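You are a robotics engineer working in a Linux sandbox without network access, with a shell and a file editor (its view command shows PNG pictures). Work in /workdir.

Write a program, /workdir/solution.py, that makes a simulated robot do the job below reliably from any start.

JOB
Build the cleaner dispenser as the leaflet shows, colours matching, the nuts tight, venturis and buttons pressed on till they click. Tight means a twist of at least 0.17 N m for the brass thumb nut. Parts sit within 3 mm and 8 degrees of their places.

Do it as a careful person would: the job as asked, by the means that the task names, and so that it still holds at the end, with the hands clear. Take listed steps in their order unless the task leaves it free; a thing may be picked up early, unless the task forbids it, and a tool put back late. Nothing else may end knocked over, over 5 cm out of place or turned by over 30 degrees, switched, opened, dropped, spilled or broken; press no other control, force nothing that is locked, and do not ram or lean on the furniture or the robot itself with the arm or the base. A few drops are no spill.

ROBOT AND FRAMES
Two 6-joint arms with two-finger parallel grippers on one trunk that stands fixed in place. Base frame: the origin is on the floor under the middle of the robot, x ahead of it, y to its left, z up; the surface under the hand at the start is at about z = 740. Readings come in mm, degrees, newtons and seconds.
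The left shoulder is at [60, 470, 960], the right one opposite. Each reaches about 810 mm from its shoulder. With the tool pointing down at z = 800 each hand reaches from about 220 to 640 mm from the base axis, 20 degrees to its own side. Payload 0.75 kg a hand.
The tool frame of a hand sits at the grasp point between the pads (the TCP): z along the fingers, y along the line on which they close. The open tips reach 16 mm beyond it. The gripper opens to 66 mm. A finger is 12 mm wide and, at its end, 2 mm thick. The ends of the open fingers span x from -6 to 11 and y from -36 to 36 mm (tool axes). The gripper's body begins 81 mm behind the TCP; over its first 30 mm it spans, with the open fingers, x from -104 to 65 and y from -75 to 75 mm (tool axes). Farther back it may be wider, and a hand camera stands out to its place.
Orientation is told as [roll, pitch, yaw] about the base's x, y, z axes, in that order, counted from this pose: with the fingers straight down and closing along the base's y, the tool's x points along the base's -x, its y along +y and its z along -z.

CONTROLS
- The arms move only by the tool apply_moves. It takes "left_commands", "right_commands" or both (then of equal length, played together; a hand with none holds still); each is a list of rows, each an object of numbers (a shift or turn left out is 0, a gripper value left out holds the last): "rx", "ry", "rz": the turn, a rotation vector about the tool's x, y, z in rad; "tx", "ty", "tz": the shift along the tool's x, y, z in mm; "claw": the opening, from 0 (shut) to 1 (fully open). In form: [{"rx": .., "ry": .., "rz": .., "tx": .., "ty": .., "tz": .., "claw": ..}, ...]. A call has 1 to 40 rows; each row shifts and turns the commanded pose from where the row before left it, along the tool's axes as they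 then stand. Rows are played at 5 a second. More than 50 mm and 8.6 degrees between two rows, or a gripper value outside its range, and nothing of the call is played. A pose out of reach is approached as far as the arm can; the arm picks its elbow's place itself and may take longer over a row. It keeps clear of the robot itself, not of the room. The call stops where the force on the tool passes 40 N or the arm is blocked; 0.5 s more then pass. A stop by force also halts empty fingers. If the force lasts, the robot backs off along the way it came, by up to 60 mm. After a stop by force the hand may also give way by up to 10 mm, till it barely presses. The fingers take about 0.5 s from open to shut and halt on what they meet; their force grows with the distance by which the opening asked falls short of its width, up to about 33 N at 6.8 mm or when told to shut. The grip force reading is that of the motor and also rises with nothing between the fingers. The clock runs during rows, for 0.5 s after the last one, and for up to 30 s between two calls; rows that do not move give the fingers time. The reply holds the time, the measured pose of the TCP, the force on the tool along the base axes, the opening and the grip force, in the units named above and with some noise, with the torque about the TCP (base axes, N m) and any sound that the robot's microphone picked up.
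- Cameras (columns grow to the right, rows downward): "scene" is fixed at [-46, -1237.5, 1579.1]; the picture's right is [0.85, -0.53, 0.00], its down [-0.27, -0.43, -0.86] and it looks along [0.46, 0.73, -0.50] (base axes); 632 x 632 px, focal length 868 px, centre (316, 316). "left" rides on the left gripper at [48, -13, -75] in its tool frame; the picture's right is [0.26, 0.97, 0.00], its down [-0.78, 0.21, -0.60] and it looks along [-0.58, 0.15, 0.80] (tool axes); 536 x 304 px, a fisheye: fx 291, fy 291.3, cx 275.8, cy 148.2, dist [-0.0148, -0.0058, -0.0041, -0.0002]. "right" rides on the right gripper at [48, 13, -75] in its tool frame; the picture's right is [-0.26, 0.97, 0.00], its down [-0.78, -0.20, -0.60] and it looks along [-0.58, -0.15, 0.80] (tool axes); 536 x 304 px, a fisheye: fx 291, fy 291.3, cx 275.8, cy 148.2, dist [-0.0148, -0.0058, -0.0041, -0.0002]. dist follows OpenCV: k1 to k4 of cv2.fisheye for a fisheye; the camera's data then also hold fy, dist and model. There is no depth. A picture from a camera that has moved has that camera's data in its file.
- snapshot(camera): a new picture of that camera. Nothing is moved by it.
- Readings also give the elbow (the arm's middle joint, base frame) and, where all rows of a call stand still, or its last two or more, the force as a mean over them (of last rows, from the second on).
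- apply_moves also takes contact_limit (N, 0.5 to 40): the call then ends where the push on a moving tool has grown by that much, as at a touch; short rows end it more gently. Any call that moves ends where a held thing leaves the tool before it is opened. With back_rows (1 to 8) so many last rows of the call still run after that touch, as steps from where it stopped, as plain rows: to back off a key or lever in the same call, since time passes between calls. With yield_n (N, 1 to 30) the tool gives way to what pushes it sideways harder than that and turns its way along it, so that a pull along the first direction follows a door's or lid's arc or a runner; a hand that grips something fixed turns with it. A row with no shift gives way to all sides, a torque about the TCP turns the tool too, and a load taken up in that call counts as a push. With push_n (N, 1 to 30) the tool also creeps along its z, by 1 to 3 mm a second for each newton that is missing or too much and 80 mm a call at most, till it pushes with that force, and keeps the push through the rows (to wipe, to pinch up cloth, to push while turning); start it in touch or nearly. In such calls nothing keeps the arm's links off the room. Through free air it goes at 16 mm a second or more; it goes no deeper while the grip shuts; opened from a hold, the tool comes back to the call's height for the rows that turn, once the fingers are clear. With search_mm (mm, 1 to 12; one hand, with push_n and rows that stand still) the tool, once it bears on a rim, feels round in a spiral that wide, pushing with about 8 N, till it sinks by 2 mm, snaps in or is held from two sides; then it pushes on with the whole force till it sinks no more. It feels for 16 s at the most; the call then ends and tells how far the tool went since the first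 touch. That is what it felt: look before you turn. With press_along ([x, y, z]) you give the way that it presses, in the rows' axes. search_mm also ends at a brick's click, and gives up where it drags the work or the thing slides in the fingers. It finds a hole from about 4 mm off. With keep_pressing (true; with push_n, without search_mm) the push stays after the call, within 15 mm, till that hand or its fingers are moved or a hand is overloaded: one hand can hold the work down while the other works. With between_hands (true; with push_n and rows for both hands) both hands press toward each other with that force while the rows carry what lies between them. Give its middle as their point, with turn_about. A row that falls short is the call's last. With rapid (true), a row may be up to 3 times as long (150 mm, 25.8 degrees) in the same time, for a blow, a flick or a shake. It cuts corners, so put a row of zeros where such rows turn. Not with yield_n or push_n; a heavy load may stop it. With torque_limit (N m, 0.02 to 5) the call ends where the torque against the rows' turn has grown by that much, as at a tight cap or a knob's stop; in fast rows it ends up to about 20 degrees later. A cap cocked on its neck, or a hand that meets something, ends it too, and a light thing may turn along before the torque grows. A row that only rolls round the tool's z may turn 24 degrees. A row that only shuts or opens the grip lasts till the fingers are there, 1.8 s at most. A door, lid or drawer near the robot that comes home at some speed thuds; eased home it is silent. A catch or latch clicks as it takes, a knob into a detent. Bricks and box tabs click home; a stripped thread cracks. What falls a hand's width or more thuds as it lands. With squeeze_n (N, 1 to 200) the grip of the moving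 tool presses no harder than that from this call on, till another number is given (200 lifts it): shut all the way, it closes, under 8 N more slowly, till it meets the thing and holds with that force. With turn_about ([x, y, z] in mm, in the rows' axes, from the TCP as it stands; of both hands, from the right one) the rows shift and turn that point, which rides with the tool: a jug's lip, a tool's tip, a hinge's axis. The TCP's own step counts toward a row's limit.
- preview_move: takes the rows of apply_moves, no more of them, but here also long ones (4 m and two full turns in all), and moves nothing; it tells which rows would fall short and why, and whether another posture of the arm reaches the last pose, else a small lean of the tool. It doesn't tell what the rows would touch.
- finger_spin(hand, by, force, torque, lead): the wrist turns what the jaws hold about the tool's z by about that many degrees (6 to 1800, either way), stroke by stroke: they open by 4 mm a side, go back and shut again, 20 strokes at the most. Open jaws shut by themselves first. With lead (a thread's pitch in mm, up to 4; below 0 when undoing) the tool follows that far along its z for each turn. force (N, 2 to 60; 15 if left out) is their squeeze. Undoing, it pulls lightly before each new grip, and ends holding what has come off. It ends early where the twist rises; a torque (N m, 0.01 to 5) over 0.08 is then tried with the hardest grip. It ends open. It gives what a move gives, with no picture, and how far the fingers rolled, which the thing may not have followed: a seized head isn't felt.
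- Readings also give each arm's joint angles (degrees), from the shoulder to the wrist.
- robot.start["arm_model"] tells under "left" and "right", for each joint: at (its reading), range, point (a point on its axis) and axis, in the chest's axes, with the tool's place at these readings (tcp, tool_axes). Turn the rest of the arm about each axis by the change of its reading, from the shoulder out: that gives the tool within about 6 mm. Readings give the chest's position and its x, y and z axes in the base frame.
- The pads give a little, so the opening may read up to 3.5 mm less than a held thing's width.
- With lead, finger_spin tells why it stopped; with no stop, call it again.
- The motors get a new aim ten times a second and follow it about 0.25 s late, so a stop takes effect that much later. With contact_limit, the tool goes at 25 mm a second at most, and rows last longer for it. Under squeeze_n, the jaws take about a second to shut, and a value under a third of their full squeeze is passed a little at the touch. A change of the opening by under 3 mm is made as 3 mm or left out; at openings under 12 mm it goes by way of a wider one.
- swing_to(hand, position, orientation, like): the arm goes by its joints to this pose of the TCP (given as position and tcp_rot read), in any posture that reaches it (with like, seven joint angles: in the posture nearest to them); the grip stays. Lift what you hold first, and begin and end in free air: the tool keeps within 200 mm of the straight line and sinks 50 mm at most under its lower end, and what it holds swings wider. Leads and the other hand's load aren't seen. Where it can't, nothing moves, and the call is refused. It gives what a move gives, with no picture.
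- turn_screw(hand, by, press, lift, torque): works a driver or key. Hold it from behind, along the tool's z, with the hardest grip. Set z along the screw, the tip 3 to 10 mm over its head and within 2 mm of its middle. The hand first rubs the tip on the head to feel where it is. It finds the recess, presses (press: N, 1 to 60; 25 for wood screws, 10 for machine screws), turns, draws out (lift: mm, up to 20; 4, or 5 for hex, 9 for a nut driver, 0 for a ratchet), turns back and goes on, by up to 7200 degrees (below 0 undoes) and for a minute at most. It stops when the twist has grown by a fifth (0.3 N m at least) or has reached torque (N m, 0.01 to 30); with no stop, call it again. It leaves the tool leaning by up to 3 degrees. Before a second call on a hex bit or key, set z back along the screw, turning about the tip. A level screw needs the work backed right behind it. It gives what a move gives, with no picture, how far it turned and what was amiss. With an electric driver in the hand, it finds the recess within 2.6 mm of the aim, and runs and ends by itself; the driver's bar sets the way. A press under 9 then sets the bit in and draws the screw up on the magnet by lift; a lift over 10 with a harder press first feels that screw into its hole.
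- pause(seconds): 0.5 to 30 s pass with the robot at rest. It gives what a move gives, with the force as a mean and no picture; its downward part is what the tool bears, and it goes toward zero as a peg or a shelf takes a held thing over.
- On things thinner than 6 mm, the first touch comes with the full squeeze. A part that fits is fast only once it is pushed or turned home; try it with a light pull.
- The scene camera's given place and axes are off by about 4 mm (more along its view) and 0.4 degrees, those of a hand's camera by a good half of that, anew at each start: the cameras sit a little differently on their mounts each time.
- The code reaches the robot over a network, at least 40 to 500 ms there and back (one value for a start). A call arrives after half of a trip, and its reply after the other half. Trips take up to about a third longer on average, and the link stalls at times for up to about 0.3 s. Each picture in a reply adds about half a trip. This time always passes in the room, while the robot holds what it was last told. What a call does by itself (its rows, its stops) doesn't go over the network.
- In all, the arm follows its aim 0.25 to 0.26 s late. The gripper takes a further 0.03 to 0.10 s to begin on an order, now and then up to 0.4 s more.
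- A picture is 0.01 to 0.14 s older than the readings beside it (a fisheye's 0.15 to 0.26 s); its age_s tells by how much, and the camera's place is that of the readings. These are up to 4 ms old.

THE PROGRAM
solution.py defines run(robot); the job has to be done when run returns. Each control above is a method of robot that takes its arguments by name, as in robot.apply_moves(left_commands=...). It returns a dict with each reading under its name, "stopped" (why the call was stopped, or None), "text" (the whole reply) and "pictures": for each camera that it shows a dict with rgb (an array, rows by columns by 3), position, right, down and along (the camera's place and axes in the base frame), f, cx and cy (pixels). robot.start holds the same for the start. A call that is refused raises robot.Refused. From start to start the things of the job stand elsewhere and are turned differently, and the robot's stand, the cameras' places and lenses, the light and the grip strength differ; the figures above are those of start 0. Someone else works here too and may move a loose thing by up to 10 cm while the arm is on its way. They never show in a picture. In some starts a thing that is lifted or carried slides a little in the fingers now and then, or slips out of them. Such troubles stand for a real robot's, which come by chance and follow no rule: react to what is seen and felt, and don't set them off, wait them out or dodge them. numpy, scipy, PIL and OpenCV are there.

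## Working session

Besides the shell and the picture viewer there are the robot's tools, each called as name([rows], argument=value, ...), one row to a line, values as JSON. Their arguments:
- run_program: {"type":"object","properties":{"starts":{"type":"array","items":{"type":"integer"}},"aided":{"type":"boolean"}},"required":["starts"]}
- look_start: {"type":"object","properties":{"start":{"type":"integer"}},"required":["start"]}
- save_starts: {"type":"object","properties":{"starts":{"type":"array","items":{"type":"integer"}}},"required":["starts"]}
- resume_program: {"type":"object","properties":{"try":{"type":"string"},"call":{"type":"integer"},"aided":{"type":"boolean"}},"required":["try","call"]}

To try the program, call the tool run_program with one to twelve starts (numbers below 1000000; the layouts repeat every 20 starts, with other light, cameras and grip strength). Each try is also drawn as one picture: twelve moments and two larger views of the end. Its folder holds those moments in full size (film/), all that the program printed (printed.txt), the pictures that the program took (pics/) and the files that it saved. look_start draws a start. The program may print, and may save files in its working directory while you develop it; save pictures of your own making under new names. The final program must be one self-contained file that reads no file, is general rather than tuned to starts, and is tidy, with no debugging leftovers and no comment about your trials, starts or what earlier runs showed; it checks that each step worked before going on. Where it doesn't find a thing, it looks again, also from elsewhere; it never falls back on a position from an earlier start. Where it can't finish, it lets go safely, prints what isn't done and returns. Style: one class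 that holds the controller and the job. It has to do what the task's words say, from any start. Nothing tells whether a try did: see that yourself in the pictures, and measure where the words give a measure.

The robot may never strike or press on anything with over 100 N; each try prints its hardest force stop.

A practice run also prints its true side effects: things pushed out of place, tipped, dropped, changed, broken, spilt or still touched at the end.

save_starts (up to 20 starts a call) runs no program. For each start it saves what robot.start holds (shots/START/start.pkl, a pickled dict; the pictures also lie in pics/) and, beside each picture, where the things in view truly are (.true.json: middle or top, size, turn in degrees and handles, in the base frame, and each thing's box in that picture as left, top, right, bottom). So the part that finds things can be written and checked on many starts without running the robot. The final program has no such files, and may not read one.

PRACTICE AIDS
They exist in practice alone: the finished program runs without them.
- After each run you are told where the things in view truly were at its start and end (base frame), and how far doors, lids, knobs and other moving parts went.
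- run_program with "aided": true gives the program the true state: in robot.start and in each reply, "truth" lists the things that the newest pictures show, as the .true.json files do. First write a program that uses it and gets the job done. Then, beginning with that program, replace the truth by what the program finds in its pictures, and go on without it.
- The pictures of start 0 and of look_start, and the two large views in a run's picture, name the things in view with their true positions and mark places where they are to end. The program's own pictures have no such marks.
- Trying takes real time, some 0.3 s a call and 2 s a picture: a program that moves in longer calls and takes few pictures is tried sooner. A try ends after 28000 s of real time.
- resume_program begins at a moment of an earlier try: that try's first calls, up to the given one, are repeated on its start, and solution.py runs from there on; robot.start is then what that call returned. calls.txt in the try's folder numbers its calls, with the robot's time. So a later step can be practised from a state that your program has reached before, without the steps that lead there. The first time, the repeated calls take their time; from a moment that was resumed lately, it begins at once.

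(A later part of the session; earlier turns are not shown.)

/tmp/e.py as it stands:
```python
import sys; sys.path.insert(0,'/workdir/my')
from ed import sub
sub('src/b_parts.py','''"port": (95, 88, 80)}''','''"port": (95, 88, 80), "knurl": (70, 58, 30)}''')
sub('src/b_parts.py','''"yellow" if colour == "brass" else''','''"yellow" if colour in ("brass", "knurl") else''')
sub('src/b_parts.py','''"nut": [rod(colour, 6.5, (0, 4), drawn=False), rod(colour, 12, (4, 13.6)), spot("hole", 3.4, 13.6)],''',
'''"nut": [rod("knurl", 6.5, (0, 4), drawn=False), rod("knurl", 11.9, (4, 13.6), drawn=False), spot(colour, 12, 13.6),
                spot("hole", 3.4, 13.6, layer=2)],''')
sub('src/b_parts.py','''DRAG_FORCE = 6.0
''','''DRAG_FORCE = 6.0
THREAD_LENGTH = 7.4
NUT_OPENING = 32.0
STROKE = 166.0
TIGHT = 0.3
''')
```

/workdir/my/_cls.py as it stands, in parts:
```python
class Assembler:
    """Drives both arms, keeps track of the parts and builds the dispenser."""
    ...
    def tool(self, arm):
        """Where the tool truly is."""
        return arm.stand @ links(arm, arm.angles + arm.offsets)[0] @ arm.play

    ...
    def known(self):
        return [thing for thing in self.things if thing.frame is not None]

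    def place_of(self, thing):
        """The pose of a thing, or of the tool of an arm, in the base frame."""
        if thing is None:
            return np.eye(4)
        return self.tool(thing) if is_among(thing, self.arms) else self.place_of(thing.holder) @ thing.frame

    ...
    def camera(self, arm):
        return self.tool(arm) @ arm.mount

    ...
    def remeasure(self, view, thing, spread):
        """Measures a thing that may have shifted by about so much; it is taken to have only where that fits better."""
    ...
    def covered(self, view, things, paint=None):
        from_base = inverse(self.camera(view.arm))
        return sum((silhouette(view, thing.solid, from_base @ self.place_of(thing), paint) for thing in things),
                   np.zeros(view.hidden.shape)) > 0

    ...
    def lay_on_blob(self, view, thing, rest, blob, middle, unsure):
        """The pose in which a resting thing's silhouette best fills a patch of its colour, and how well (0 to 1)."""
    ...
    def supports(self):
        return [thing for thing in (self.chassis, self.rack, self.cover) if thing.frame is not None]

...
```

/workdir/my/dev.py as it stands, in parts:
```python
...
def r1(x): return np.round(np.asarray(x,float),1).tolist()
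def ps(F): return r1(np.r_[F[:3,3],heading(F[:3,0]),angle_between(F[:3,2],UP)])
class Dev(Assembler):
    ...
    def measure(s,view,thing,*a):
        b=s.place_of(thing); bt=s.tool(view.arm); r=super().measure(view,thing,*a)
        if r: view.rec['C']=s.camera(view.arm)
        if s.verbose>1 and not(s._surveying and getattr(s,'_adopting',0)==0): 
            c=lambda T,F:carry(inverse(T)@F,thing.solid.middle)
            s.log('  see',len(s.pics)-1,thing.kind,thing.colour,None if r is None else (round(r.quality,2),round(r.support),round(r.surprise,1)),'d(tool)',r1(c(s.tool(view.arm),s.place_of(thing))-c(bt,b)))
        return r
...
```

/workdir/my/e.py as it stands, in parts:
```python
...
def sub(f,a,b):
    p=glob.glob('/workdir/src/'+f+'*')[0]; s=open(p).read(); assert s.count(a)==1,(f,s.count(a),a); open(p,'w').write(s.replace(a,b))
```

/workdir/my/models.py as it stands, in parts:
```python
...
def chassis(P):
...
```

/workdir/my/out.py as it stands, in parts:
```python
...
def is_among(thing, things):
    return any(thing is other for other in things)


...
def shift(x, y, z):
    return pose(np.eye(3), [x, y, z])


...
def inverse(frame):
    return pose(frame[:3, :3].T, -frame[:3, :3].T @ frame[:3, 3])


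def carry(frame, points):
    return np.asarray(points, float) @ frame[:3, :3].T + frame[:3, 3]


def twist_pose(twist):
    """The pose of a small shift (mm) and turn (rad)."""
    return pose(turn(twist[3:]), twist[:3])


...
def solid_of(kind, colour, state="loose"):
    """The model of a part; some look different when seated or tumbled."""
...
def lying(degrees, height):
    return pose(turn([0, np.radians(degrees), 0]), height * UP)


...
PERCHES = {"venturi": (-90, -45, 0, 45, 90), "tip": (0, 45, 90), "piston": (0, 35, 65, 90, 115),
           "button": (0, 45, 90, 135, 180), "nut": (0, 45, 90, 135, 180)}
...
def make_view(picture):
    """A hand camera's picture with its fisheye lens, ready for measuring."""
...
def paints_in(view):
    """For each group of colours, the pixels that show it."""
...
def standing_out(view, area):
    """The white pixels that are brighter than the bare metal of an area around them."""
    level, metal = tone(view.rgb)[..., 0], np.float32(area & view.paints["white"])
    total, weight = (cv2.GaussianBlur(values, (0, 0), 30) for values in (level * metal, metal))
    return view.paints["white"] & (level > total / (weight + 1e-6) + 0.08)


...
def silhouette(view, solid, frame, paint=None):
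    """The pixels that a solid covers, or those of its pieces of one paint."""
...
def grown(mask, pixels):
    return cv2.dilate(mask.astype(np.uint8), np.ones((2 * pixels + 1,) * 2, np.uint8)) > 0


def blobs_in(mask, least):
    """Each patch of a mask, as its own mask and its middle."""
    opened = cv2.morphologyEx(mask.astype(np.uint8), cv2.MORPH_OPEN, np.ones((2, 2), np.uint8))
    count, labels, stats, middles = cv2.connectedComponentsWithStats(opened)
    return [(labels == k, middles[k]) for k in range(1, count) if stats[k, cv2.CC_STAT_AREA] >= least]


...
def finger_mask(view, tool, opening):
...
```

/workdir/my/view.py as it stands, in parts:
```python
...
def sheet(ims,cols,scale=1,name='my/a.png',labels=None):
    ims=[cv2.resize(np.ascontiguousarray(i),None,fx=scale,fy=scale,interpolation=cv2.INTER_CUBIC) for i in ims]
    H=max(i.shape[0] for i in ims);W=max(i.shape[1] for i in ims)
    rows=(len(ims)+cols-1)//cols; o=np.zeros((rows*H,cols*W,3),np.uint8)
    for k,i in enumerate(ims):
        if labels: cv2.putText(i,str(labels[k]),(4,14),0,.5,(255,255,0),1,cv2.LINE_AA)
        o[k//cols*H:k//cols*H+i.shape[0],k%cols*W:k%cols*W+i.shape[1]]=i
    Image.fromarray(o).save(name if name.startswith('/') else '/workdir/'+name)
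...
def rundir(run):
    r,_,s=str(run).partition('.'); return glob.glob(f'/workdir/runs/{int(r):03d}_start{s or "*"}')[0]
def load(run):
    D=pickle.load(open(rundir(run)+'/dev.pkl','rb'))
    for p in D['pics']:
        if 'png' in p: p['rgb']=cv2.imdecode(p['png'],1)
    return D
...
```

```bash
cd /workdir; cat src/c_vision.py
```

```text
# ---------------------------------------------------------------- cameras

def make_view(picture):
    """A hand camera's picture with its fisheye lens, ready for measuring."""
    rgb = np.asarray(picture["rgb"], np.float32)
    axes = np.array([picture["right"], picture["down"], picture["along"]], float).T
    return SimpleNamespace(
        rgb=cv2.GaussianBlur(rgb, (0, 0), 0.6), size=np.array(rgb.shape[1::-1]), dist=picture["dist"],
        focal=np.array([picture["f"], picture["fy"]], float),
        centre=np.array([picture["cx"], picture["cy"]], float) - 0.5,
        read=pose(Rotation.from_matrix(axes).as_matrix(), picture["position"]),
        hidden=np.zeros(rgb.shape[:2], bool), balance=np.zeros(3))


def distort(view, angle):
    return angle * (1 + sum(k * angle ** (2 * i + 2) for i, k in enumerate(view.dist)))


def project(view, points):
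    points = np.asarray(points, float)
    radius = np.hypot(points[..., 0], points[..., 1]) + 1e-9
    angle = np.minimum(np.arctan2(radius, points[..., 2]), 1.5)
    return points[..., :2] * (distort(view, angle) / radius)[..., None] * view.focal + view.centre


def sight_lines(view, pixels):
    flat = (np.asarray(pixels, float) - view.centre) / view.focal
    radius = np.hypot(flat[..., 0], flat[..., 1]) + 1e-9
    angles = np.linspace(0, 1.5, 600)
    angle = np.interp(radius, distort(view, angles), angles)
    return np.concatenate([flat * (np.sin(angle) / radius)[..., None], np.cos(angle)[..., None]], -1)


def is_shown(view, pixels, border=3):
    inside = np.all((pixels >= border) & (pixels <= view.size - 1 - border), -1)
    at = np.clip(np.round(pixels).astype(int), 0, view.size - 1)
    return inside & ~view.hidden[at[..., 1], at[..., 0]]


def colours_at(image, pixels):
    grid = pixels.reshape(len(pixels), -1, 2).astype(np.float32)
    found = cv2.remap(image, grid, None, cv2.INTER_LINEAR, borderMode=cv2.BORDER_REPLICATE)
    return found.reshape(pixels.shape[:-1] + (3,))


def tone(rgb):
    """Log brightness and two log colour contrasts, which shade hardly changes."""
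    rgb = np.maximum(rgb, 0)
    level = rgb.mean(-1, keepdims=True)
    red, green, blue = np.moveaxis(np.log(rgb + 0.15 * level + 6), -1, 0)
    return np.stack([np.log(level[..., 0] + 8), (red - blue) * 0.707, (2 * green - red - blue) * 0.408], -1)


# ---------------------------------------------------------------- solids

def cast(solid, origin, lines):
    """Where lines from one point first meet a solid: distance, piece and normal."""
    offset = (origin - solid.centre)[None]
    reciprocal = 1 / np.where(np.abs(lines) < 1e-9, 1e-9, lines)[:, None]
    middle, spread = -offset * reciprocal, solid.half[None] * np.abs(reciprocal)
    enter, leave = middle - spread, middle + spread
    enter = np.where(solid.across[None], -np.inf, enter)
    leave = np.where(solid.across[None], np.inf, leave)
    face = enter.argmax(2)
    near, far = enter.max(2), leave.min(2)
    a = lines ** 2 @ solid.across.T + 1e-12
    b = lines @ (offset[0] * solid.across).T
    c = (offset[0] ** 2 * solid.across).sum(1) - solid.radius ** 2
    root = np.sqrt(np.maximum(b * b - a * c, 0))
    on_barrel = solid.round & ((-b - root) / a > near)
    near = np.where(on_barrel, (-b - root) / a, near)
    far = np.where(solid.round, np.minimum(far, (-b + root) / a), far)
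    near = np.where((near < far) & (near > 0), near, np.inf)
    piece = near.argmin(1)
    each = np.arange(len(lines))
    distance = near[each, piece]
    radial = (origin + np.minimum(distance, 1e5)[:, None] * lines - solid.centre[piece]) * solid.across[piece]
    flat = -np.eye(3)[face[each, piece]] * np.sign(lines)
    barrel = on_barrel[each, piece]
    return distance, piece * 4 + np.where(barrel, 3, face[each, piece]), np.where(barrel[:, None], unit(radial), flat)


def outline(solid, origin, step):
    """Points on a solid's edges and contours as seen from a point, an angle of step apart."""
    pieces, spots, tangents = [], [], []
    eye = np.eye(3)
    for index in np.flatnonzero(solid.drawn):
        half, gap = solid.half[index], step * np.linalg.norm(origin - solid.centre[index])
        toward = origin - solid.centre[index]
        lines = []
        if solid.round[index]:
            axis = int(np.argmin(solid.across[index]))
            first, second, radius = (axis + 1) % 3, (axis + 2) % 3, solid.radius[index]
            angles = np.linspace(0, 2 * np.pi, max(8, int(2 * np.pi * radius / gap)), endpoint=False)[:, None]
            for end in (1, -1) if half[axis] > 0.2 else (1 if toward[axis] > 0 else -1,):
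                spots.append(np.cos(angles) * eye[first] + np.sin(angles) * eye[second] + end * eye[axis])
                tangents.append(np.cos(angles) * eye[second] - np.sin(angles) * eye[first])
                pieces.append(np.full(len(angles), index))
            away = np.hypot(toward[first], toward[second])
            if away > radius:
                for side in (1, -1):
                    angle = np.arctan2(toward[second], toward[first]) + side * np.arccos(radius / away)
                    lines.append((np.cos(angle) * eye[first] + np.sin(angle) * eye[second], axis))
        else:
            for axis in range(3):
                first, second = (axis + 1) % 3, (axis + 2) % 3
                for a, b in ((1, 1), (1, -1), (-1, 1), (-1, -1)):
                    facing = a * toward[first] > half[first] or b * toward[second] > half[second]
                    if facing and (half[2] > 0.2 or axis == 2 or (a if first == 2 else b) > 0):
                        lines.append((a * eye[first] + b * eye[second], axis))
        for base, axis in lines:
            count = int(2 * half[axis] / gap + 0.5)
            along = (np.arange(count)[:, None] + 0.5) / max(count, 1) * 2 - 1
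            spots.append(base + along * eye[axis])
            tangents.append(np.tile(eye[axis], (count, 1)))
            pieces.append(np.full(count, index))
    return np.concatenate(pieces), np.concatenate(spots), np.concatenate(tangents)


def render(view, bodies, pixels, up):
    """What the pixels should show, given solids and their poses in the camera's frame."""
    lines = sight_lines(view, pixels)
    depth = np.full(len(lines), np.inf)
    label = np.full(len(lines), -1)
    colour = np.tile(np.array(COLOURS["table"], float), (len(lines), 1))
    for number, (solid, frame) in enumerate(bodies):
        middle = carry(frame, solid.middle)
        near = np.flatnonzero(middle @ middle - np.maximum(lines @ middle, 0) ** 2 < solid.extent ** 2)
        if len(near):
            distance, face, normal = cast(solid, inverse(frame)[:3, 3], lines[near] @ frame[:3, :3])
            front = distance < depth[near]
            light = 0.72 + 0.28 * (not solid.glints) * normal[front] @ (up @ frame[:3, :3])
            near = near[front]
            depth[near], label[near] = distance[front], number * 1000 + face[front]
            colour[near] = solid.colour[face[front] // 4] * light[:, None]
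    return depth, label, colour


def edge_points(view, bodies, chosen, up, spacing):
    """The visible edge points of the chosen bodies, with the colours due on their two sides."""
    rows = []
    for number in chosen:
        solid, frame = bodies[number]
        piece, place, tangent = outline(solid, inverse(frame)[:3, 3], spacing / view.focal[0])
        point = carry(frame, solid.centre[piece] + place * solid.half[piece])
        rows.append(np.c_[point, tangent @ frame[:3, :3].T, number * 250 + piece])
    rows = np.vstack(rows)
    rows = rows[(rows[:, 2] > 5) & is_shown(view, project(view, rows[:, :3]))]
    point, pixel = rows[:, :3], project(view, rows[:, :3])
    along = project(view, point + 0.05 * rows[:, 3:6]) - pixel
    normal = unit(along)[:, ::-1] * [1, -1]
    probes = pixel[:, None] + normal[:, None] * np.array([-2.0, -0.2, 0.2, 2.0])[:, None]
    depth, label, colour = render(view, bodies, probes.reshape(-1, 2), up)
    depth, label, colour = depth.reshape(-1, 4), label.reshape(-1, 4), colour.reshape(-1, 4, 3)
    distance = np.linalg.norm(point, axis=1, keepdims=True)
    own = (label[:, 1:3] // 4 == rows[:, 6:7]) & (np.abs(depth[:, 1:3] - distance) < 3 + 0.02 * distance)
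    due = tone(colour[:, [0, 3]])
    contrast = np.linalg.norm((due[:, 1] - due[:, 0]) * [1, 2, 2], axis=1)
    clean = np.abs(tone(colour[:, 1:3]) - due).max((1, 2)) < 0.2 + 0.15 * contrast
    keep = own.any(1) & (label[:, 1] != label[:, 2]) & (contrast > 0.2) & clean
    is_open, step = label[:, [0, 3]] < 0, colour[:, 3] - colour[:, 0]
    by_hue = is_open.any(1) & bodies[chosen[0]][0].glints
    step[by_hue] -= step[by_hue].mean(1, keepdims=True)
    return SimpleNamespace(point=point[keep], pixel=pixel[keep], normal=normal[keep], due=due[keep],
                           step=unit(step[keep]), open=is_open[keep], by_hue=by_hue[keep])


def edge_likeness(view, edges, before, after):
    """How well (0 to 1) the tones found on both sides of each edge point fit those that are due."""
    due, open_side = edges.due[:, None], edges.open[:, None]
    found = np.stack([before, after], 2) - view.balance
    slack = 0.11 + 0.22 * np.linalg.norm(due[..., 1:], axis=-1)
    slack = slack + 0.1 * np.linalg.norm(due[:, :, 0, 1:] - due[:, :, 1, 1:], axis=-1)[..., None]
    hue = np.exp(-0.5 * ((found[..., 1:] - due[..., 1:]) ** 2).sum(-1) / slack ** 2)
    hue = np.where(open_side, 0.3 + 0.7 * hue, hue).prod(-1)
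    jump, due_jump = found[:, :, 1] - found[:, :, 0], due[:, :, 1] - due[:, :, 0]
    jump[edges.by_hue, :, 0] = due_jump[edges.by_hue, :, 0] = 0
    bright = np.exp(-0.5 * ((jump[..., 0] - due_jump[..., 0]) / (0.3 + 0.45 * np.abs(due_jump[..., 0]))) ** 2)
    weights = np.array([1.0, 4.0, 4.0])
    share = (jump * due_jump) @ weights / (due_jump ** 2 @ weights)
    return hue * bright * np.clip(share * 3, 0, 1)


def best_shifts(view, edges, reach, count):
    """The shifts of the whole outline in the picture that fit best."""
    stride = 2 if reach < 45 else 3
    line = np.arange(-(int(reach) // stride), int(reach) // stride + 1) * stride
    grid = np.stack(np.meshgrid(line, line), -1).reshape(-1, 2)
    some = slice(None, None, max(1, len(edges.point) // 140))
    edges = SimpleNamespace(**{name: values[some] for name, values in vars(edges).items()})
    places = edges.pixel[:, None] + grid
    tones = tone(view.rgb).astype(np.float32)
    sides = [colours_at(tones, places + side * edges.normal[:, None]) for side in (-2.5, 2.5)]
    likeness = np.where(is_shown(view, places), edge_likeness(view, edges, *sides), 0.1)
    score = likeness.mean(0) * (1 - 0.25 * (grid ** 2).sum(1) / reach ** 2)
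    found = []
    for _ in range(count):
        best = grid[score.argmax()]
        if found and score.max() < 0.7 * found[0][1]:
            break
        found.append((best, score.max()))
        score[np.linalg.norm(grid - best, axis=1) < 7] = -1
    return [best for best, _ in found]


def edge_candidates(view, edges, reach):
    """Along each edge point's normal: where the picture has edges, and how well each fits."""
    offsets = np.arange(-reach - 2, reach + 2.1, 0.5)
    places = edges.pixel[:, None] + edges.normal[:, None] * offsets[:, None]
    aside = edges.normal[:, None, ::-1] * [1, -1]
    profile = sum(colours_at(view.rgb, places + k * aside) for k in (-1, 0, 1)) / 3
    level = (profile * edges.step[:, None]).sum(-1)
    slope = level[:, 2:] - level[:, :-2]
    left, mid, right = slope[:, 2:-4], slope[:, 3:-3], slope[:, 4:-2]
    peak = (mid > left) & (mid >= right) & (mid > 1.2) & is_shown(view, places[:, 4:-4])
    where = offsets[4:-4] + 0.25 * (left - right) / np.minimum(left + right - 2 * mid, -1e-6) * peak
    tones = tone(profile)
    return where, edge_likeness(view, edges, tones[:, :-8], tones[:, 8:]) * peak


def pixel_jacobian(view, points):
    """How pixels move with a twist of the points in the camera's frame."""
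    base = project(view, points)
    by_shift = np.stack([(project(view, points + 0.01 * axis) - base) / 0.01 for axis in np.eye(3)], -1)
    return np.concatenate([by_shift, np.cross(points[:, None], by_shift)], -1)


def settle_outline(view, edges_at, prior, twist):
    """Draws an outline onto the picture's edges, from a first twist."""
    weight_of_prior = np.linalg.inv(prior)
    for reach, widths in ((8, (4, 3, 2.2, 1.6)), (5, (2.2, 1.5, 1.1)), (3, (1.2, 0.9, 0.7, 0.7))):
        edges = edges_at(twist_pose(twist))
        if len(edges.point) < 8:
            return None
        where, likeness = edge_candidates(view, edges, reach)
        slopes = np.einsum("ni,nij->nj", edges.normal, pixel_jacobian(view, edges.point))
        change = np.zeros(6)
        for width in widths:
            miss = where - (slopes @ change)[:, None]
            share = likeness * np.exp(-0.5 * (miss / width) ** 2)
            total = share.sum(1)
            trust = total / (total + 0.1)
            scale = 1 / (max(width, 0.8) ** 2 * max(1.0, np.sqrt(trust.sum() / 12)))
            miss = (share * miss).sum(1) / (total + 1e-9)
            information = scale * slopes.T @ (slopes * trust[:, None])
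            pull = scale * slopes.T @ (trust * miss)
            change = change + np.linalg.solve(information + weight_of_prior, pull - weight_of_prior @ (twist + change))
        twist = pose_twist(twist_pose(change) @ twist_pose(twist))
    return SimpleNamespace(twist=twist, information=information, quality=float(trust.mean()),
                           support=float(trust.sum()), surprise=float(twist @ weight_of_prior @ twist))


def fit_outline(view, edges_at, prior, first=np.zeros(6)):
    """Finds the twist (camera frame) that lays an outline on the picture; None if it is out of sight."""
    edges = edges_at(twist_pose(first))
    if len(edges.point) < 8:
        return None
    slopes = pixel_jacobian(view, edges.point)
    mean = slopes.mean(0)
    spread = mean @ prior @ mean.T
    reach = min(3 * np.sqrt(np.linalg.eigvalsh(spread)[1]), 75)
    starts = [np.zeros(2)] if reach < 6 else best_shifts(view, edges, reach, 2)
    gain = prior @ mean.T @ np.linalg.inv(spread + np.eye(2))
    results = [settle_outline(view, edges_at, prior, first + gain @ start) for start in starts]
    results = [result for result in results if result is not None]
    return max(results, key=lambda r: r.quality * r.support ** 0.25 * np.exp(-r.surprise / 200), default=None)


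def fit(view, bodies, chosen, up, prior):
    """Fits the chosen bodies as one rigid group, the others hiding what they hide."""
    def edges_at(move):
        moved = [(solid, move @ frame if k in chosen else frame) for k, (solid, frame) in enumerate(bodies)]
        return edge_points(view, moved, chosen, up, 4.0)
    return fit_outline(view, edges_at, prior)


def paints_in(view):
    """For each group of colours, the pixels that show it."""
    tones = tone(view.rgb) - view.balance
    warmth, greenness = tones[..., 1] - 0.02, tones[..., 2] - 0.02
    hue = np.degrees(np.arctan2(greenness, warmth))
    nearest = np.abs(wrap(hue[..., None] - list(HUES.values()))).argmin(-1)
    strength = np.hypot(warmth, greenness)
    paints = {name: (nearest == k) & (strength > (0.42 if name == "blue" else 0.3)) for k, name in enumerate(HUES)}
    plain = (strength < 0.2) & (warmth > -0.11)
    wire = cv2.morphologyEx(plain.astype(np.uint8), cv2.MORPH_CLOSE, np.ones((5, 5), np.uint8)) > 0
    return dict(paints, brass=paints["yellow"], steel=plain, wire=wire,
                white=plain & (tones[..., 0] > 4.5), black=plain & (tones[..., 0] < 4.62))


def standing_out(view, area):
    """The white pixels that are brighter than the bare metal of an area around them."""
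    level, metal = tone(view.rgb)[..., 0], np.float32(area & view.paints["white"])
    total, weight = (cv2.GaussianBlur(values, (0, 0), 30) for values in (level * metal, metal))
    return view.paints["white"] & (level > total / (weight + 1e-6) + 0.08)


def is_reversed(view, seen):
    """Whether the end of a button that faces the camera shows the dark socket where it should not, or the reverse."""
    eye, angles = inverse(seen)[:3, 3], np.linspace(0, 2 * np.pi, 12, endpoint=False)
    socket_due = eye[2] < 8
    end, ring = (0.5 if socket_due else 16.6) * UP, np.c_[np.cos(angles), np.sin(angles), np.zeros(12)]
    middle, rim = (tone(colours_at(view.rgb, project(view, carry(seen, end + size * ring))))[:, 0].mean()
                   for size in (2, 10))
    return abs(unit(eye - end)[2]) > 0.2 and (rim - middle > 0.4) != socket_due


def silhouette(view, solid, frame, paint=None):
    """The pixels that a solid covers, or those of its pieces of one paint."""
    mask = np.zeros(view.hidden.shape, np.uint8)
    for own, hull in solid.hulls:
        points = carry(frame, hull)
        points = points[points[:, 2] > 5]
        if paint in (None, own) and len(points):
            cv2.fillConvexPoly(mask, cv2.convexHull(np.round(project(view, points) * 4).astype(np.int32)), 1, shift=2)
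    return mask


def grown(mask, pixels):
    return cv2.dilate(mask.astype(np.uint8), np.ones((2 * pixels + 1,) * 2, np.uint8)) > 0


def blobs_in(mask, least):
    """Each patch of a mask, as its own mask and its middle."""
    opened = cv2.morphologyEx(mask.astype(np.uint8), cv2.MORPH_OPEN, np.ones((2, 2), np.uint8))
    count, labels, stats, middles = cv2.connectedComponentsWithStats(opened)
    return [(labels == k, middles[k]) for k in range(1, count) if stats[k, cv2.CC_STAT_AREA] >= least]


def best_overlap(evidence, mask):
    """The shift that lays a mask on the most evidence, and how much that is."""
    left, top, width, height = cv2.boundingRect(mask)
    if not width:
        return np.zeros(2), 0.0
    slack = max(width, height) // 3 + 2
    window = np.pad(evidence, slack)[top:top + height + 2 * slack, left:left + width + 2 * slack]
    shape = np.float32(mask[top:top + height, left:left + width])
    _, most, _, at = cv2.minMaxLoc(cv2.matchTemplate(window, shape, cv2.TM_CCORR))
    return np.array(at, float) - slack, most


def finger_points(points, side, opening):
    points = np.array(points, float)
    points[..., 1] = side * (points[..., 1] + opening / 2)
    return points


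def finger_edges(view, tool, opening):
    """The fingers' own contour, for a pose of the tool in the camera's frame."""
    points, normals = [], []
    for side in (-1, 1):
        corners = carry(tool, finger_points(FINGER_CONTOUR, side, opening))
        for start, end, count in zip(corners, corners[1:], (22, 7, 22)):
            line = start + np.linspace(0.06, 0.94, count)[:, None] * (end - start)
            along = unit(project(view, line + 0.01 * (end - start)) - project(view, line))
            points.append(line)
            normals.append(along[:, ::-1] * [-side, side])
    points, normals = np.vstack(points), np.vstack(normals)
    count = len(points)
    due = tone(np.array([COLOURS["black"], COLOURS["table"]], float))
    return SimpleNamespace(point=points, pixel=project(view, points), normal=normals, due=np.tile(due, (count, 1, 1)),
                           step=np.full((count, 3), 0.577), open=np.tile([False, True], (count, 1)),
                           by_hue=np.zeros(count, bool))


def finger_mask(view, tool, opening):
    mask = np.zeros(view.hidden.shape, np.uint8)
    for side, hull in product((-1, 1), FINGER_HULLS):
        corners = carry(tool, finger_points(hull, side, opening))
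        chords = [corners[:, None] + share * (corners - corners[:, None]) for share in np.linspace(0, 0.5, 4)]
        pixels = project(view, np.reshape(chords, (-1, 3)))
        cv2.fillConvexPoly(mask, cv2.convexHull(np.round(pixels).astype(np.int32)), 1)
    return grown(mask, 2)
```

```bash
cd /workdir/my; cat e.py v.py; echo ------; cat perch_data.py; echo ------; for f in t80 t81 t82 t83; do echo "--- $f"; cat $f.py; done
```

```text
import glob
def sub(f,a,b):
    p=glob.glob('/workdir/src/'+f+'*')[0]; s=open(p).read(); assert s.count(a)==1,(f,s.count(a),a); open(p,'w').write(s.replace(a,b))
import os; os.environ['OMP_NUM_THREADS']='1'; os.environ['OPENBLAS_NUM_THREADS']='1'
import glob,pickle,sys,time,json
for _f in sorted(glob.glob('/workdir/src/[a-d]_*.py')): exec(compile(open(_f).read(),_f,'exec'))
_cls=''.join(open(_f).read() for _f in sorted(glob.glob('/workdir/src/[e-y]_*.py')))
open('/workdir/my/_cls.py','w').write(_cls) if not os.path.exists('/workdir/my/_cls.py') or open('/workdir/my/_cls.py').read()!=_cls else None
exec(compile(_cls,'/workdir/my/_cls.py','exec'))
from view import sheet
np.set_printoptions(precision=2,suppress=True,linewidth=200)
from view import rundir,load
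def draw(p,view,r,s=2,crop=None):
    im=cv2.resize(np.ascontiguousarray(p['rgb']),None,fx=s,fy=s,interpolation=cv2.INTER_CUBIC)
    for rr in (r if isinstance(r,list) else [r]):
        if rr is None: continue
        for u,t in zip(rr.edges.pixel,rr.trust):
            c=np.round((u+.5)*s-.5).astype(int); cv2.circle(im,tuple(map(int,c)),1,(0,255,0) if t>.5 else (255,0,255),-1)
    return im
------
import sys; sys.path.insert(0,'/workdir/my')
from drops import *
class Collector(Dropper):
    cases=None
    def shed(s,thing):
        arm=s.arm_for(thing); x=s.rng.choice([-68,0,68]) if thing.kind!='nut' else s.rng.choice(STUDS)
        seat=shift(x,VENTURI_ROW if thing.kind in('venturi','tip') else VALVE_ROW,SEATS[thing.kind][0])
        s.fetch(arm,[thing],seat)
        seat=inverse(s.chassis.frame)@s.turned_to_suit(arm,s.chassis.frame@seat)
        off=shift(*s.rng.normal(0,[22,22]),0)
        high=max(SEATS[thing.kind][1],60 if thing.kind!='venturi' else 0)-seat[2,3]+s.rng.uniform(15,40)
        s.travel(arm,off@s.over_seat(arm,seat,high))
        s.set_fingers(arm,66); s.lose(thing); arm.held=None; s.upset=True; s.call('pause',seconds=1)
        views=[]
        for d,a in ((200,(15,0,0)),(230,(10,35,0)),(230,(10,-35,0))):
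            v=s.look_at(arm,np.r_[thing.last[:2],TABLE],d,*a); s.measure(v,s.chassis)
            st=copy.deepcopy({k:x for k,x in vars(s).items() if k not in('robot','pics','_p','_nut','cases','rng')})
            views.append((len(s.pics)-1,st,s.robot.truth))
        s.cases.append((s.things.index(thing) if 0 else [t is thing for t in s.things].index(True),views))
        s.log('SHED',thing.kind,thing.colour,r1(thing.last))
    def go(s,stage):
        s.persist(s.get_ready); s.persist(s.draw_chassis_near)
        for arm in s.arms: s.persist(s.calibrate,arm,CALIBRATION_VIEWS[1:3])
        for step in STEPS[:stage]: s.persist(s.install,*step)
        rest=[t for t in s.things[3:] if not t.fitted]
        kinds={0:['venturi']*2+['piston','button'],3:['tip','tip','piston','piston'],10:['nut','spring','button','button','spring','nut']}[stage]
        for k in kinds:
            t=[t for t in rest if t.kind==k][0]; rest=[o for o in rest if o is not t]
            try: s.shed(t)
            except RuntimeError as e: s.log('failed',e); s.recover()
def run(robot):
    J=begin(robot,cls=Collector); J.verbose=1; J.cases=[]
    seed=int(robot.start['left_position'][0]*10+robot.start['right_position'][2]*1000); J.rng=np.random.default_rng(seed)
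    n=int(open('/workdir/my/stage.txt').read())
    guarded(J,lambda:J.go(n)); pickle.dump(J.cases,open('cases.pkl','wb'))
------
--- t80
from dev import *
n,st=pickle.load(open(rundir('65.401')+'/ck_calibrate_right.pkl','rb')); J=Assembler.__new__(Assembler); J.__dict__.update(st)
D=pickle.load(open(rundir('65.401')+'/dev.pkl','rb'))['pics']
for k,c,F in D[47]['things']:
    if k=='chassis': J.chassis.frame=F
    if k=='venturi' and F[2,3]>755: V=F
t=[t for t in J.things if t.kind=='venturi']; t.sort(key=lambda t:t.frame[0,3]); t=t[0]; t.frame=V; print(ps(V))
places=list(islice(J.free_places(t,t.frame),15))
for arm in J.arms:
  now=J.obstacles([t])+[obstacle(t.solid,V)]
  for g in tumbled_grasps(t,V):
    T=V@g.frame
    if strain(arm,T)<np.inf: print(arm.hand,g.flat,g.tilt,round(strain(arm,T),1),np.sort(J.gaps(T,room_for(g.width),now[:-1]))[:1].round(1),J.gaps(T,room_for(g.width),now[-1:])[1:].round(1))
--- t81
from dev import *
import re
def shade(view,seen):
    eye=inverse(seen)[:3,3]; end=0.5 if eye[2]<8 else 16.6
    a=np.linspace(0,2*np.pi,12,endpoint=False); ring=np.c_[np.cos(a),np.sin(a),0*a]
    m,r=(tone(colours_at(view.rgb,project(view,carry(seen,k*ring+end*UP))))[:,0].mean() for k in (2,10))
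    return r-m,abs(unit(eye-end*UP)[2]),end,np.linalg.norm(eye)
ims=[];lab=[]
for f in sorted(glob.glob('/workdir/runs/*/log.txt')):
    L=[l for l in open(f) if 'FOUND button' in l]
    if not L: continue
    try: D=pickle.load(open(f.replace('log.txt','dev.pkl'),'rb'))['pics']
    except Exception as e: continue
    for l in L:
        i=int(re.search(r'pic (\d+)',l)[1]); col=l.split()[4]
        if i+1>=len(D): continue
        p=D[i]; p['rgb']=cv2.imdecode(p['png'],1); v=make_view(p)
        F=[F for k,c,F in D[i+1].get('things',[]) if k=='button' and c==col]
        if not F: continue
        seen=inverse(p['C'])@F[0]; s=shade(v,seen)
        u=project(v,carry(seen,8*UP)).round().astype(int); im=np.pad(p['rgb'],((40,40),(40,40),(0,0)))[u[1]:u[1]+80,u[0]:u[0]+80]
        if im.shape[:2]==(80,80): ims.append(im); lab.append(f"{s[0]:.2f} {s[1]:.2f} {'S' if s[2]<8 else 'T'}")
print(len(ims)); sheet(ims,10,1.9,labels=lab)
--- t82
from dev import *
import re,collections
R=collections.defaultdict(list)
for f in sorted(glob.glob('/workdir/runs/0[56]*/log.txt')):
    L=open(f).read().split('\n')
    try: D=pickle.load(open(f.replace('log.txt','dev.pkl'),'rb'))['pics']
    except Exception: continue
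    for n,l in enumerate(L):
        if ' leaving ' not in l: continue
        nxt=[re.search(r'see (\d+) (\w+)',x) for x in L[n+1:n+4]]; nxt=[m for m in nxt if m]
        left=[x for x in L[n+1:n+14] if '  left ' in x]
        if not nxt or not left: continue
        kind=left[0].split()[3]; i=int(nxt[0][1]); p,q=D[i],D[i-1]
        T=p['C']@inverse(p['mount']); T0=q['C']@inverse(q['mount'])
        # sideways offset of the pad against the last look while holding
        d=inverse(T0)@T; R[kind].append((carry(d,PAD)-PAD)[1])
        if kind=='cover': print(f.split('/')[-2],(carry(d,PAD)-PAD).round(1),left[0][-45:])
for k,v in R.items(): v=np.array(v); print(k,len(v),v.mean().round(1),v.std().round(1),np.sort(np.abs(v))[-5:].round(1))
--- t83
from dev import *
n,st=pickle.load(open(rundir('66.409')+'/ck_install_tip_yellow_-68.0.pkl','rb')); J=Assembler.__new__(Assembler); J.__dict__.update(st)
D=pickle.load(open(rundir('66.409')+'/dev.pkl','rb'))['pics']
for k,c,F in D[86]['things']+D[87]['things']:
    if k=='chassis': J.chassis.frame=F
t=[t for t in J.things if t.colour=='purple'][0]
t.frame=V=pose(about_z(-99.5),[391.9,-44.4,740])@lying(90,7.5); print(ps(V),r1(carry(inverse(J.chassis.frame)@V,t.solid.middle)))
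for arm in J.arms:
  now=J.obstacles([t])+[obstacle(t.solid,V)]; R=[]
  for g in tumbled_grasps(t,V):
    T=V@g.frame
    if strain(arm,T)<np.inf: R.append((round(J.gaps(T,room_for(g.width),now).min(),1),g.flat,g.tilt,round(strain(arm,T),1),round(angle_between(T[:3,2],-UP)),round(heading(T[:3,2]))))
  print(arm.hand,sorted(R)[::-1][:6])
  places=list(islice(J.free_places(t,t.frame),24)); print([J.choose_grasp(arm,t,p) is not None for p in places])
nudges=[shift(x,y,0) for x,y in product((-10,10),repeat=2)]
H=list(islice(filter(lambda p:all(J.choose_roll(J.left,t,n@p) for n in nudges),J.free_places(t,t.frame)),15)); print([ps(p)[:4] for p in H])
```

```bash
cd /workdir/my; cat > ed2.py <<'EOF'
from e import sub
sub('f_sense','''    def spot_perched(self, view, thing):''','''    def is_taken(self, thing, frame):
        """Whether a known part of its kind is already where a pose would put this one."""
        middles = [carry(self.place_of(other), other.solid.middle) for other in self.known()
                   if other.kind == thing.kind and other is not thing]
        return any(np.linalg.norm(middle - carry(frame, thing.solid.middle)) < 15 for middle in middles)

    def spot_perched(self, view, thing):''')
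sub('f_sense','''        score = result.quality * result.support ** (0.75 * self.upset)
        return score, camera @ twist_pose(result.twist) @ inverse(camera) @ frame
''','''        frame = camera @ twist_pose(result.twist) @ inverse(camera) @ frame
        return (not self.is_taken(thing, frame)) * result.quality * result.support ** (0.75 * self.upset), frame
''')
sub('h_handle','''                if not self.remeasure(view, thing, [3, 3, 5, 5, 5, 5]):''','''                if not self.remeasure(view, thing, [3, 3, 5, 5, 5, 5]) or self.is_taken(thing, thing.frame):''')
EOF
python3 ed2.py
cat > t84.py <<'EOF'
from dev import *
run=sys.argv[1]; ck=sys.argv[2]; kind=sys.argv[3]
n,st=pickle.load(open(rundir(run)+f'/ck_{ck}.pkl','rb'))
D=pickle.load(open(rundir(run)+'/dev.pkl','rb'))['pics']
ims=[];lab=[]
for i in map(int,sys.argv[4:]):
    J=Assembler.__new__(Assembler); J.__dict__.update(copy.deepcopy(st)); J.upset=True
    p=D[i]; p['rgb']=cv2.imdecode(p['png'],1); arm=J.left if p['cam']=='left' else J.right
    t=[t for t in J.things if t.kind==kind and not t.fitted][0]; t.frame=None
    J.chassis.frame=[F for k,c,F in p['things'] if k=='chassis'][0]
    arm.angles=p['angles']; arm.mount=p['mount']; arm.opening=p['opening']
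    arm.play=np.eye(4); arm.play=inverse(J.tool(arm))@p['C']@inverse(p['mount'])
    v=make_view(p); v.arm=arm; v.hidden=finger_mask(v,inverse(arm.mount),arm.opening); v.balance=p['balance']; v.paints=paints_in(v)
    J.measure(v,J.chassis)
    best=[]; old=J.accept
    def acc(view,th,F,least): best.append(F); old(view,th,F,least)
    J.accept=acc
    t0=time.time(); J.spot_perched(v,t)
    print(i,t.frame is not None and ps(t.frame),best and (ps(best[0]),r1(carry(best[0],t.solid.middle))),round(time.time()-t0,1),[(w['centre'],w.get('tilt')) for w in p['truth'] if kind in w['name']])
    im=p['rgb'].copy()
    if best:
        m=silhouette(v,t.solid,inverse(J.camera(arm))@best[0]); cs,_=cv2.findContours(m,cv2.RETR_EXTERNAL,cv2.CHAIN_APPROX_NONE); cv2.drawContours(im,cs,-1,(0,255,0) if t.frame is not None else (255,0,255),1)
    ims.append(im); lab.append(str(i))
sheet(ims,3,1.0,labels=lab)
EOF
python3 t84.py 66.402 install_venturi_white_0.0 venturi 55 56 57 58 59 97 98 101 102
```

```text
55 False ([282.7, 50.2, 751.2, 78.9, 6.8], [287.4, 49.0, 768.2]) 6.6 [([276.0, 55.0, 764.0], 0), ([275.0, -13.0, 764.0], 0), ([301.0, 27.0, 769.0], 36)]
56 [282.9, -35.5, 824.0, 99.8, 104.8] ([283.5, -38.3, 829.2, 101.4, 103.4], [295.4, -28.5, 820.5]) 8.0 [([276.0, 55.0, 764.0], 0), ([275.0, -13.0, 764.0], 0), ([301.0, 27.0, 769.0], 36)]
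57 False [] 0.4 [([276.0, 55.0, 764.0], 0), ([275.0, -13.0, 764.0], 0), ([301.0, 27.0, 769.0], 36)]
58 False ([278.7, -130.7, 866.4, -163.6, 25.1], [278.5, -118.2, 879.0]) 9.7 [([276.0, 55.0, 764.0], 0), ([275.0, -13.0, 764.0], 0), ([301.0, 27.0, 769.0], 36)]
59 False ([290.3, 23.9, 773.6, 105.9, 65.2], [301.7, 12.2, 780.3]) 4.7 [([276.0, 55.0, 764.0], 0), ([275.0, -13.0, 764.0], 0), ([301.0, 27.0, 769.0], 36)]
97 False [] 0.5 [([276.0, 55.0, 764.0], 0), ([275.0, -13.0, 764.0], 0), ([301.0, 27.0, 769.0], 36)]
98 False [] 0.3 [([276.0, 55.0, 764.0], 0), ([275.0, -13.0, 764.0], 0), ([301.0, 27.0, 769.0], 36)]
101 [313.1, 17.9, 756.0, 86.3, 36.1] ([312.9, 18.0, 756.2, 86.3, 36.0], [314.4, 27.0, 771.3]) 6.8 [([276.0, 55.0, 764.0], 0), ([275.0, -13.0, 764.0], 0), ([301.0, 27.0, 769.0], 36)]
102 [310.5, 20.5, 758.1, -92.0, 35.1] ([309.9, 20.9, 758.8, -91.8, 35.0], [298.9, 28.3, 770.5]) 7.2 [([276.0, 55.0, 764.0], 0), ([275.0, -13.0, 764.0], 0), ([301.0, 27.0, 769.0], 36)]
```

View /workdir/my/a.png

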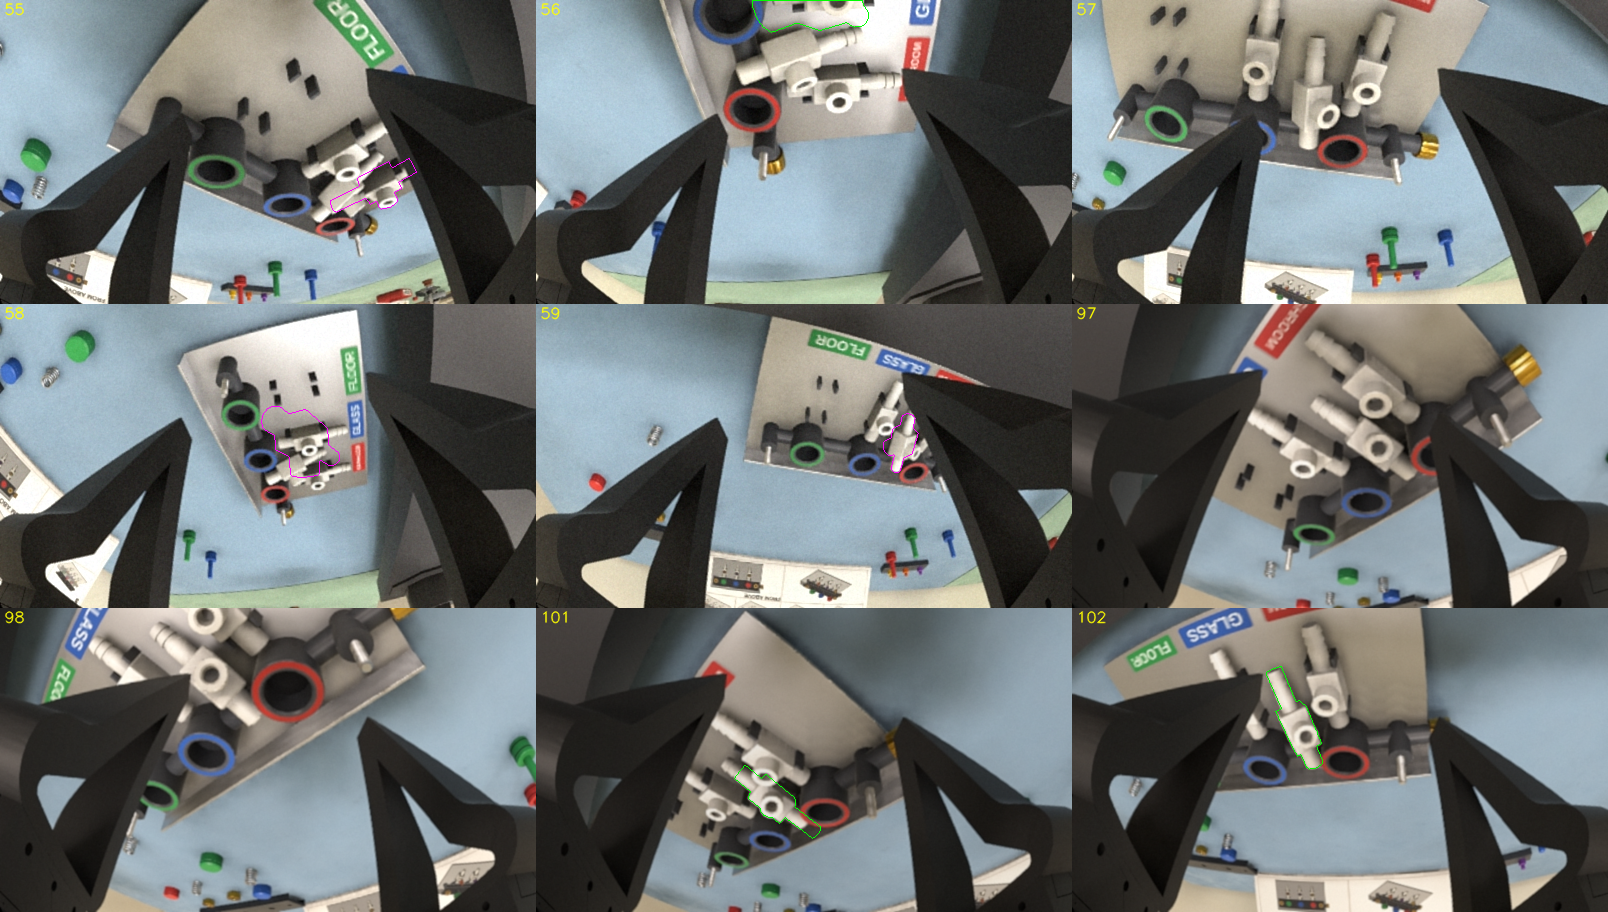

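```bash
cd /workdir/my; cat > t85.py <<'EOF'
from dev import *
run=sys.argv[1]; ck=sys.argv[2]; kind=sys.argv[3]
n,st=pickle.load(open(rundir(run)+f'/ck_{ck}.pkl','rb'))
D=pickle.load(open(rundir(run)+'/dev.pkl','rb'))['pics']
ims=[];lab=[]
for i in map(int,sys.argv[4:]):
    J=Assembler.__new__(Assembler); J.__dict__.update(copy.deepcopy(st)); J.upset=True
    p=D[i]; p['rgb']=cv2.imdecode(p['png'],1); arm=J.left if p['cam']=='left' else J.right
    t=[t for t in J.things if t.kind==kind and not t.fitted][0]; t.frame=None
    J.chassis.frame=[F for k,c,F in p['things'] if k=='chassis'][0]
    arm.angles=p['angles']; arm.mount=p['mount']; arm.opening=p['opening']
    arm.play=np.eye(4); arm.play=inverse(J.tool(arm))@p['C']@inverse(p['mount'])
    v=make_view(p); v.arm=arm; v.hidden=finger_mask(v,inverse(arm.mount),arm.opening); v.balance=p['balance']; v.paints=paints_in(v)
    J.measure(v,J.chassis)
    area=J.covered(v,J.supports())&~v.hidden
    others=[o for o in J.known() if not is_among(o,J.supports())]
    taken=v.hidden|grown(J.covered(v,others,'plain'),2)
    P=standing_out(v,area&~taken)&~taken
    im=p['rgb'].copy(); im[P]=(255,0,255); im[taken&~v.hidden]//=2
    like=SimpleNamespace(kind=kind,solid=solid_of(kind,t.colour,'tumbled'))
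    for blob,mid in blobs_in(P,120):
        if area[blob].mean()>.3: print(i,blob.sum(),mid.round(),[round(J.lay_on_blob(v,like,lying(d,h)@shift(*-like.solid.middle),blob,mid,taken)[1],2) for h,d in product((22,42),PERCHES[kind])])
    ims.append(im); lab.append(str(i))
sheet(ims,3,1.0,labels=lab)
EOF
python3 t85.py 66.402 install_venturi_white_0.0 venturi 55 56 57 58 97 98
```

```text
55 140 [368.  10.] [0.0, 0.0, 0.0, 0.0, 0.0, 0.0, 0.0, 0.0, 0.0, 0.0]
55 318 [272.  90.] [0.0, 0.0, 0.0, 0.0, 0.0, 0.0, 0.0, 0.0, 0.0, 0.0]
55 139 [214. 196.] [0.0, 0.0, 0.0, 0.0, 0.0, 0.0, 0.0, 0.0, 0.0, 0.0]
55 496 [337. 208.] [np.float64(0.13), np.float64(0.42), 0.0, 0.0, 0.0, 0.0, 0.0, 0.0, 0.0, 0.0]
56 1211 [324.  31.] [np.float64(0.38), np.float64(0.43), np.float64(0.31), np.float64(0.28), np.float64(0.27), 0.0, 0.0, np.float64(0.36), 0.0, 0.0]
56 922 [152.  59.] [0.0, np.float64(0.03), 0.0, 0.0, 0.0, 0.0, 0.0, 0.0, 0.0, 0.0]
56 676 [273.  58.] [0.0, 0.0, 0.0, 0.0, 0.0, 0.0, 0.0, 0.0, 0.0, 0.0]
56 396 [218.  74.] [0.0, 0.0, 0.0, 0.0, 0.0, 0.0, 0.0, 0.0, 0.0, 0.0]
56 539 [347. 104.] [0.0, 0.0, 0.0, 0.0, 0.0, 0.0, 0.0, 0.0, 0.0, 0.0]
57 354 [165.   6.] [0.0, 0.0, 0.0, 0.0, 0.0, 0.0, 0.0, 0.0, 0.0, 0.0]
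57 886 [254.   5.] [np.float64(0.14), np.float64(0.14), np.float64(0.2), np.float64(0.18), np.float64(0.16), 0.0, 0.0, np.float64(0.16), np.float64(0.14), np.float64(0.13)]
57 455 [245.  63.] [0.0, 0.0, 0.0, 0.0, 0.0, 0.0, 0.0, 0.0, 0.0, 0.0]
57 246 [48. 72.] [0.0, 0.0, 0.0, 0.0, 0.0, 0.0, 0.0, 0.0, 0.0, 0.0]
57 583 [239. 117.] [0.0, 0.0, 0.0, 0.0, 0.0, 0.0, 0.0, 0.0, 0.0, 0.0]
57 281 [255. 118.] [0.0, 0.0, 0.0, 0.0, 0.0, 0.0, 0.0, 0.0, 0.0, 0.0]
57 134 [ 43. 130.] [0.0, 0.0, 0.0, 0.0, 0.0, 0.0, 0.0, 0.0, 0.0, 0.0]
57 170 [ 82. 145.] [0.0, 0.0, 0.0, 0.0, 0.0, 0.0, 0.0, 0.0, 0.0, 0.0]
57 141 [326. 173.] [0.0, 0.0, 0.0, 0.0, 0.0, 0.0, 0.0, 0.0, 0.0, 0.0]
57 196 [292. 177.] [0.0, 0.0, 0.0, 0.0, 0.0, 0.0, 0.0, 0.0, 0.0, 0.0]
58 1783 [291.  41.] [np.float64(0.61), np.float64(0.65), np.float64(0.63), np.float64(0.66), np.float64(0.61), np.float64(0.59), np.float64(0.65), np.float64(0.64), np.float64(0.63), np.float64(0.6)]
58 138 [190.  81.] [0.0, 0.0, 0.0, 0.0, 0.0, 0.0, 0.0, 0.0, 0.0, 0.0]
58 270 [220. 139.] [0.0, 0.0, 0.0, 0.0, 0.0, 0.0, 0.0, 0.0, 0.0, 0.0]
58 288 [283. 169.] [0.0, np.float64(0.36), 0.0, np.float64(0.47), 0.0, 0.0, np.float64(0.27), 0.0, 0.0, 0.0]
97 562 [190.  39.] [0.0, 0.0, 0.0, 0.0, 0.0, 0.0, 0.0, 0.0, 0.0, 0.0]
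97 1019 [302.   7.] [np.float64(0.14), np.float64(0.13), np.float64(0.16), np.float64(0.12), np.float64(0.14), 0.0, 0.0, np.float64(0.1), 0.0, 0.0]
97 1299 [280. 128.] [np.float64(0.31), np.float64(0.24), np.float64(0.26), np.float64(0.19), np.float64(0.25), 0.0, 0.0, np.float64(0.24), 0.0, 0.0]
97 344 [441. 127.] [0.0, 0.0, 0.0, 0.0, 0.0, 0.0, 0.0, 0.0, 0.0, 0.0]
98 627 [158.   6.] [0.0, 0.0, np.float64(0.22), np.float64(0.25), 0.0, 0.0, 0.0, 0.0, 0.0, 0.0]
98 598 [293.   4.] [0.0, 0.0, 0.0, 0.0, 0.0, 0.0, 0.0, 0.0, 0.0, 0.0]
98 304 [395.  33.] [0.0, 0.0, 0.0, 0.0, 0.0, 0.0, 0.0, 0.0, 0.0, 0.0]
98 1175 [197.  58.] [0.0, 0.0, np.float64(0.08), 0.0, 0.0, 0.0, 0.0, 0.0, 0.0, 0.0]
98 194 [360.  44.] [0.0, 0.0, 0.0, 0.0, 0.0, 0.0, 0.0, 0.0, 0.0, 0.0]
98 1208 [321. 123.] [np.float64(0.0), np.float64(0.0), np.float64(0.0), np.float64(0.0), np.float64(0.0), 0.0, 0.0, 0.0, 0.0, 0.0]
98 599 [240. 102.] [0.0, 0.0, 0.0, 0.0, 0.0, 0.0, 0.0, 0.0, 0.0, 0.0]
```

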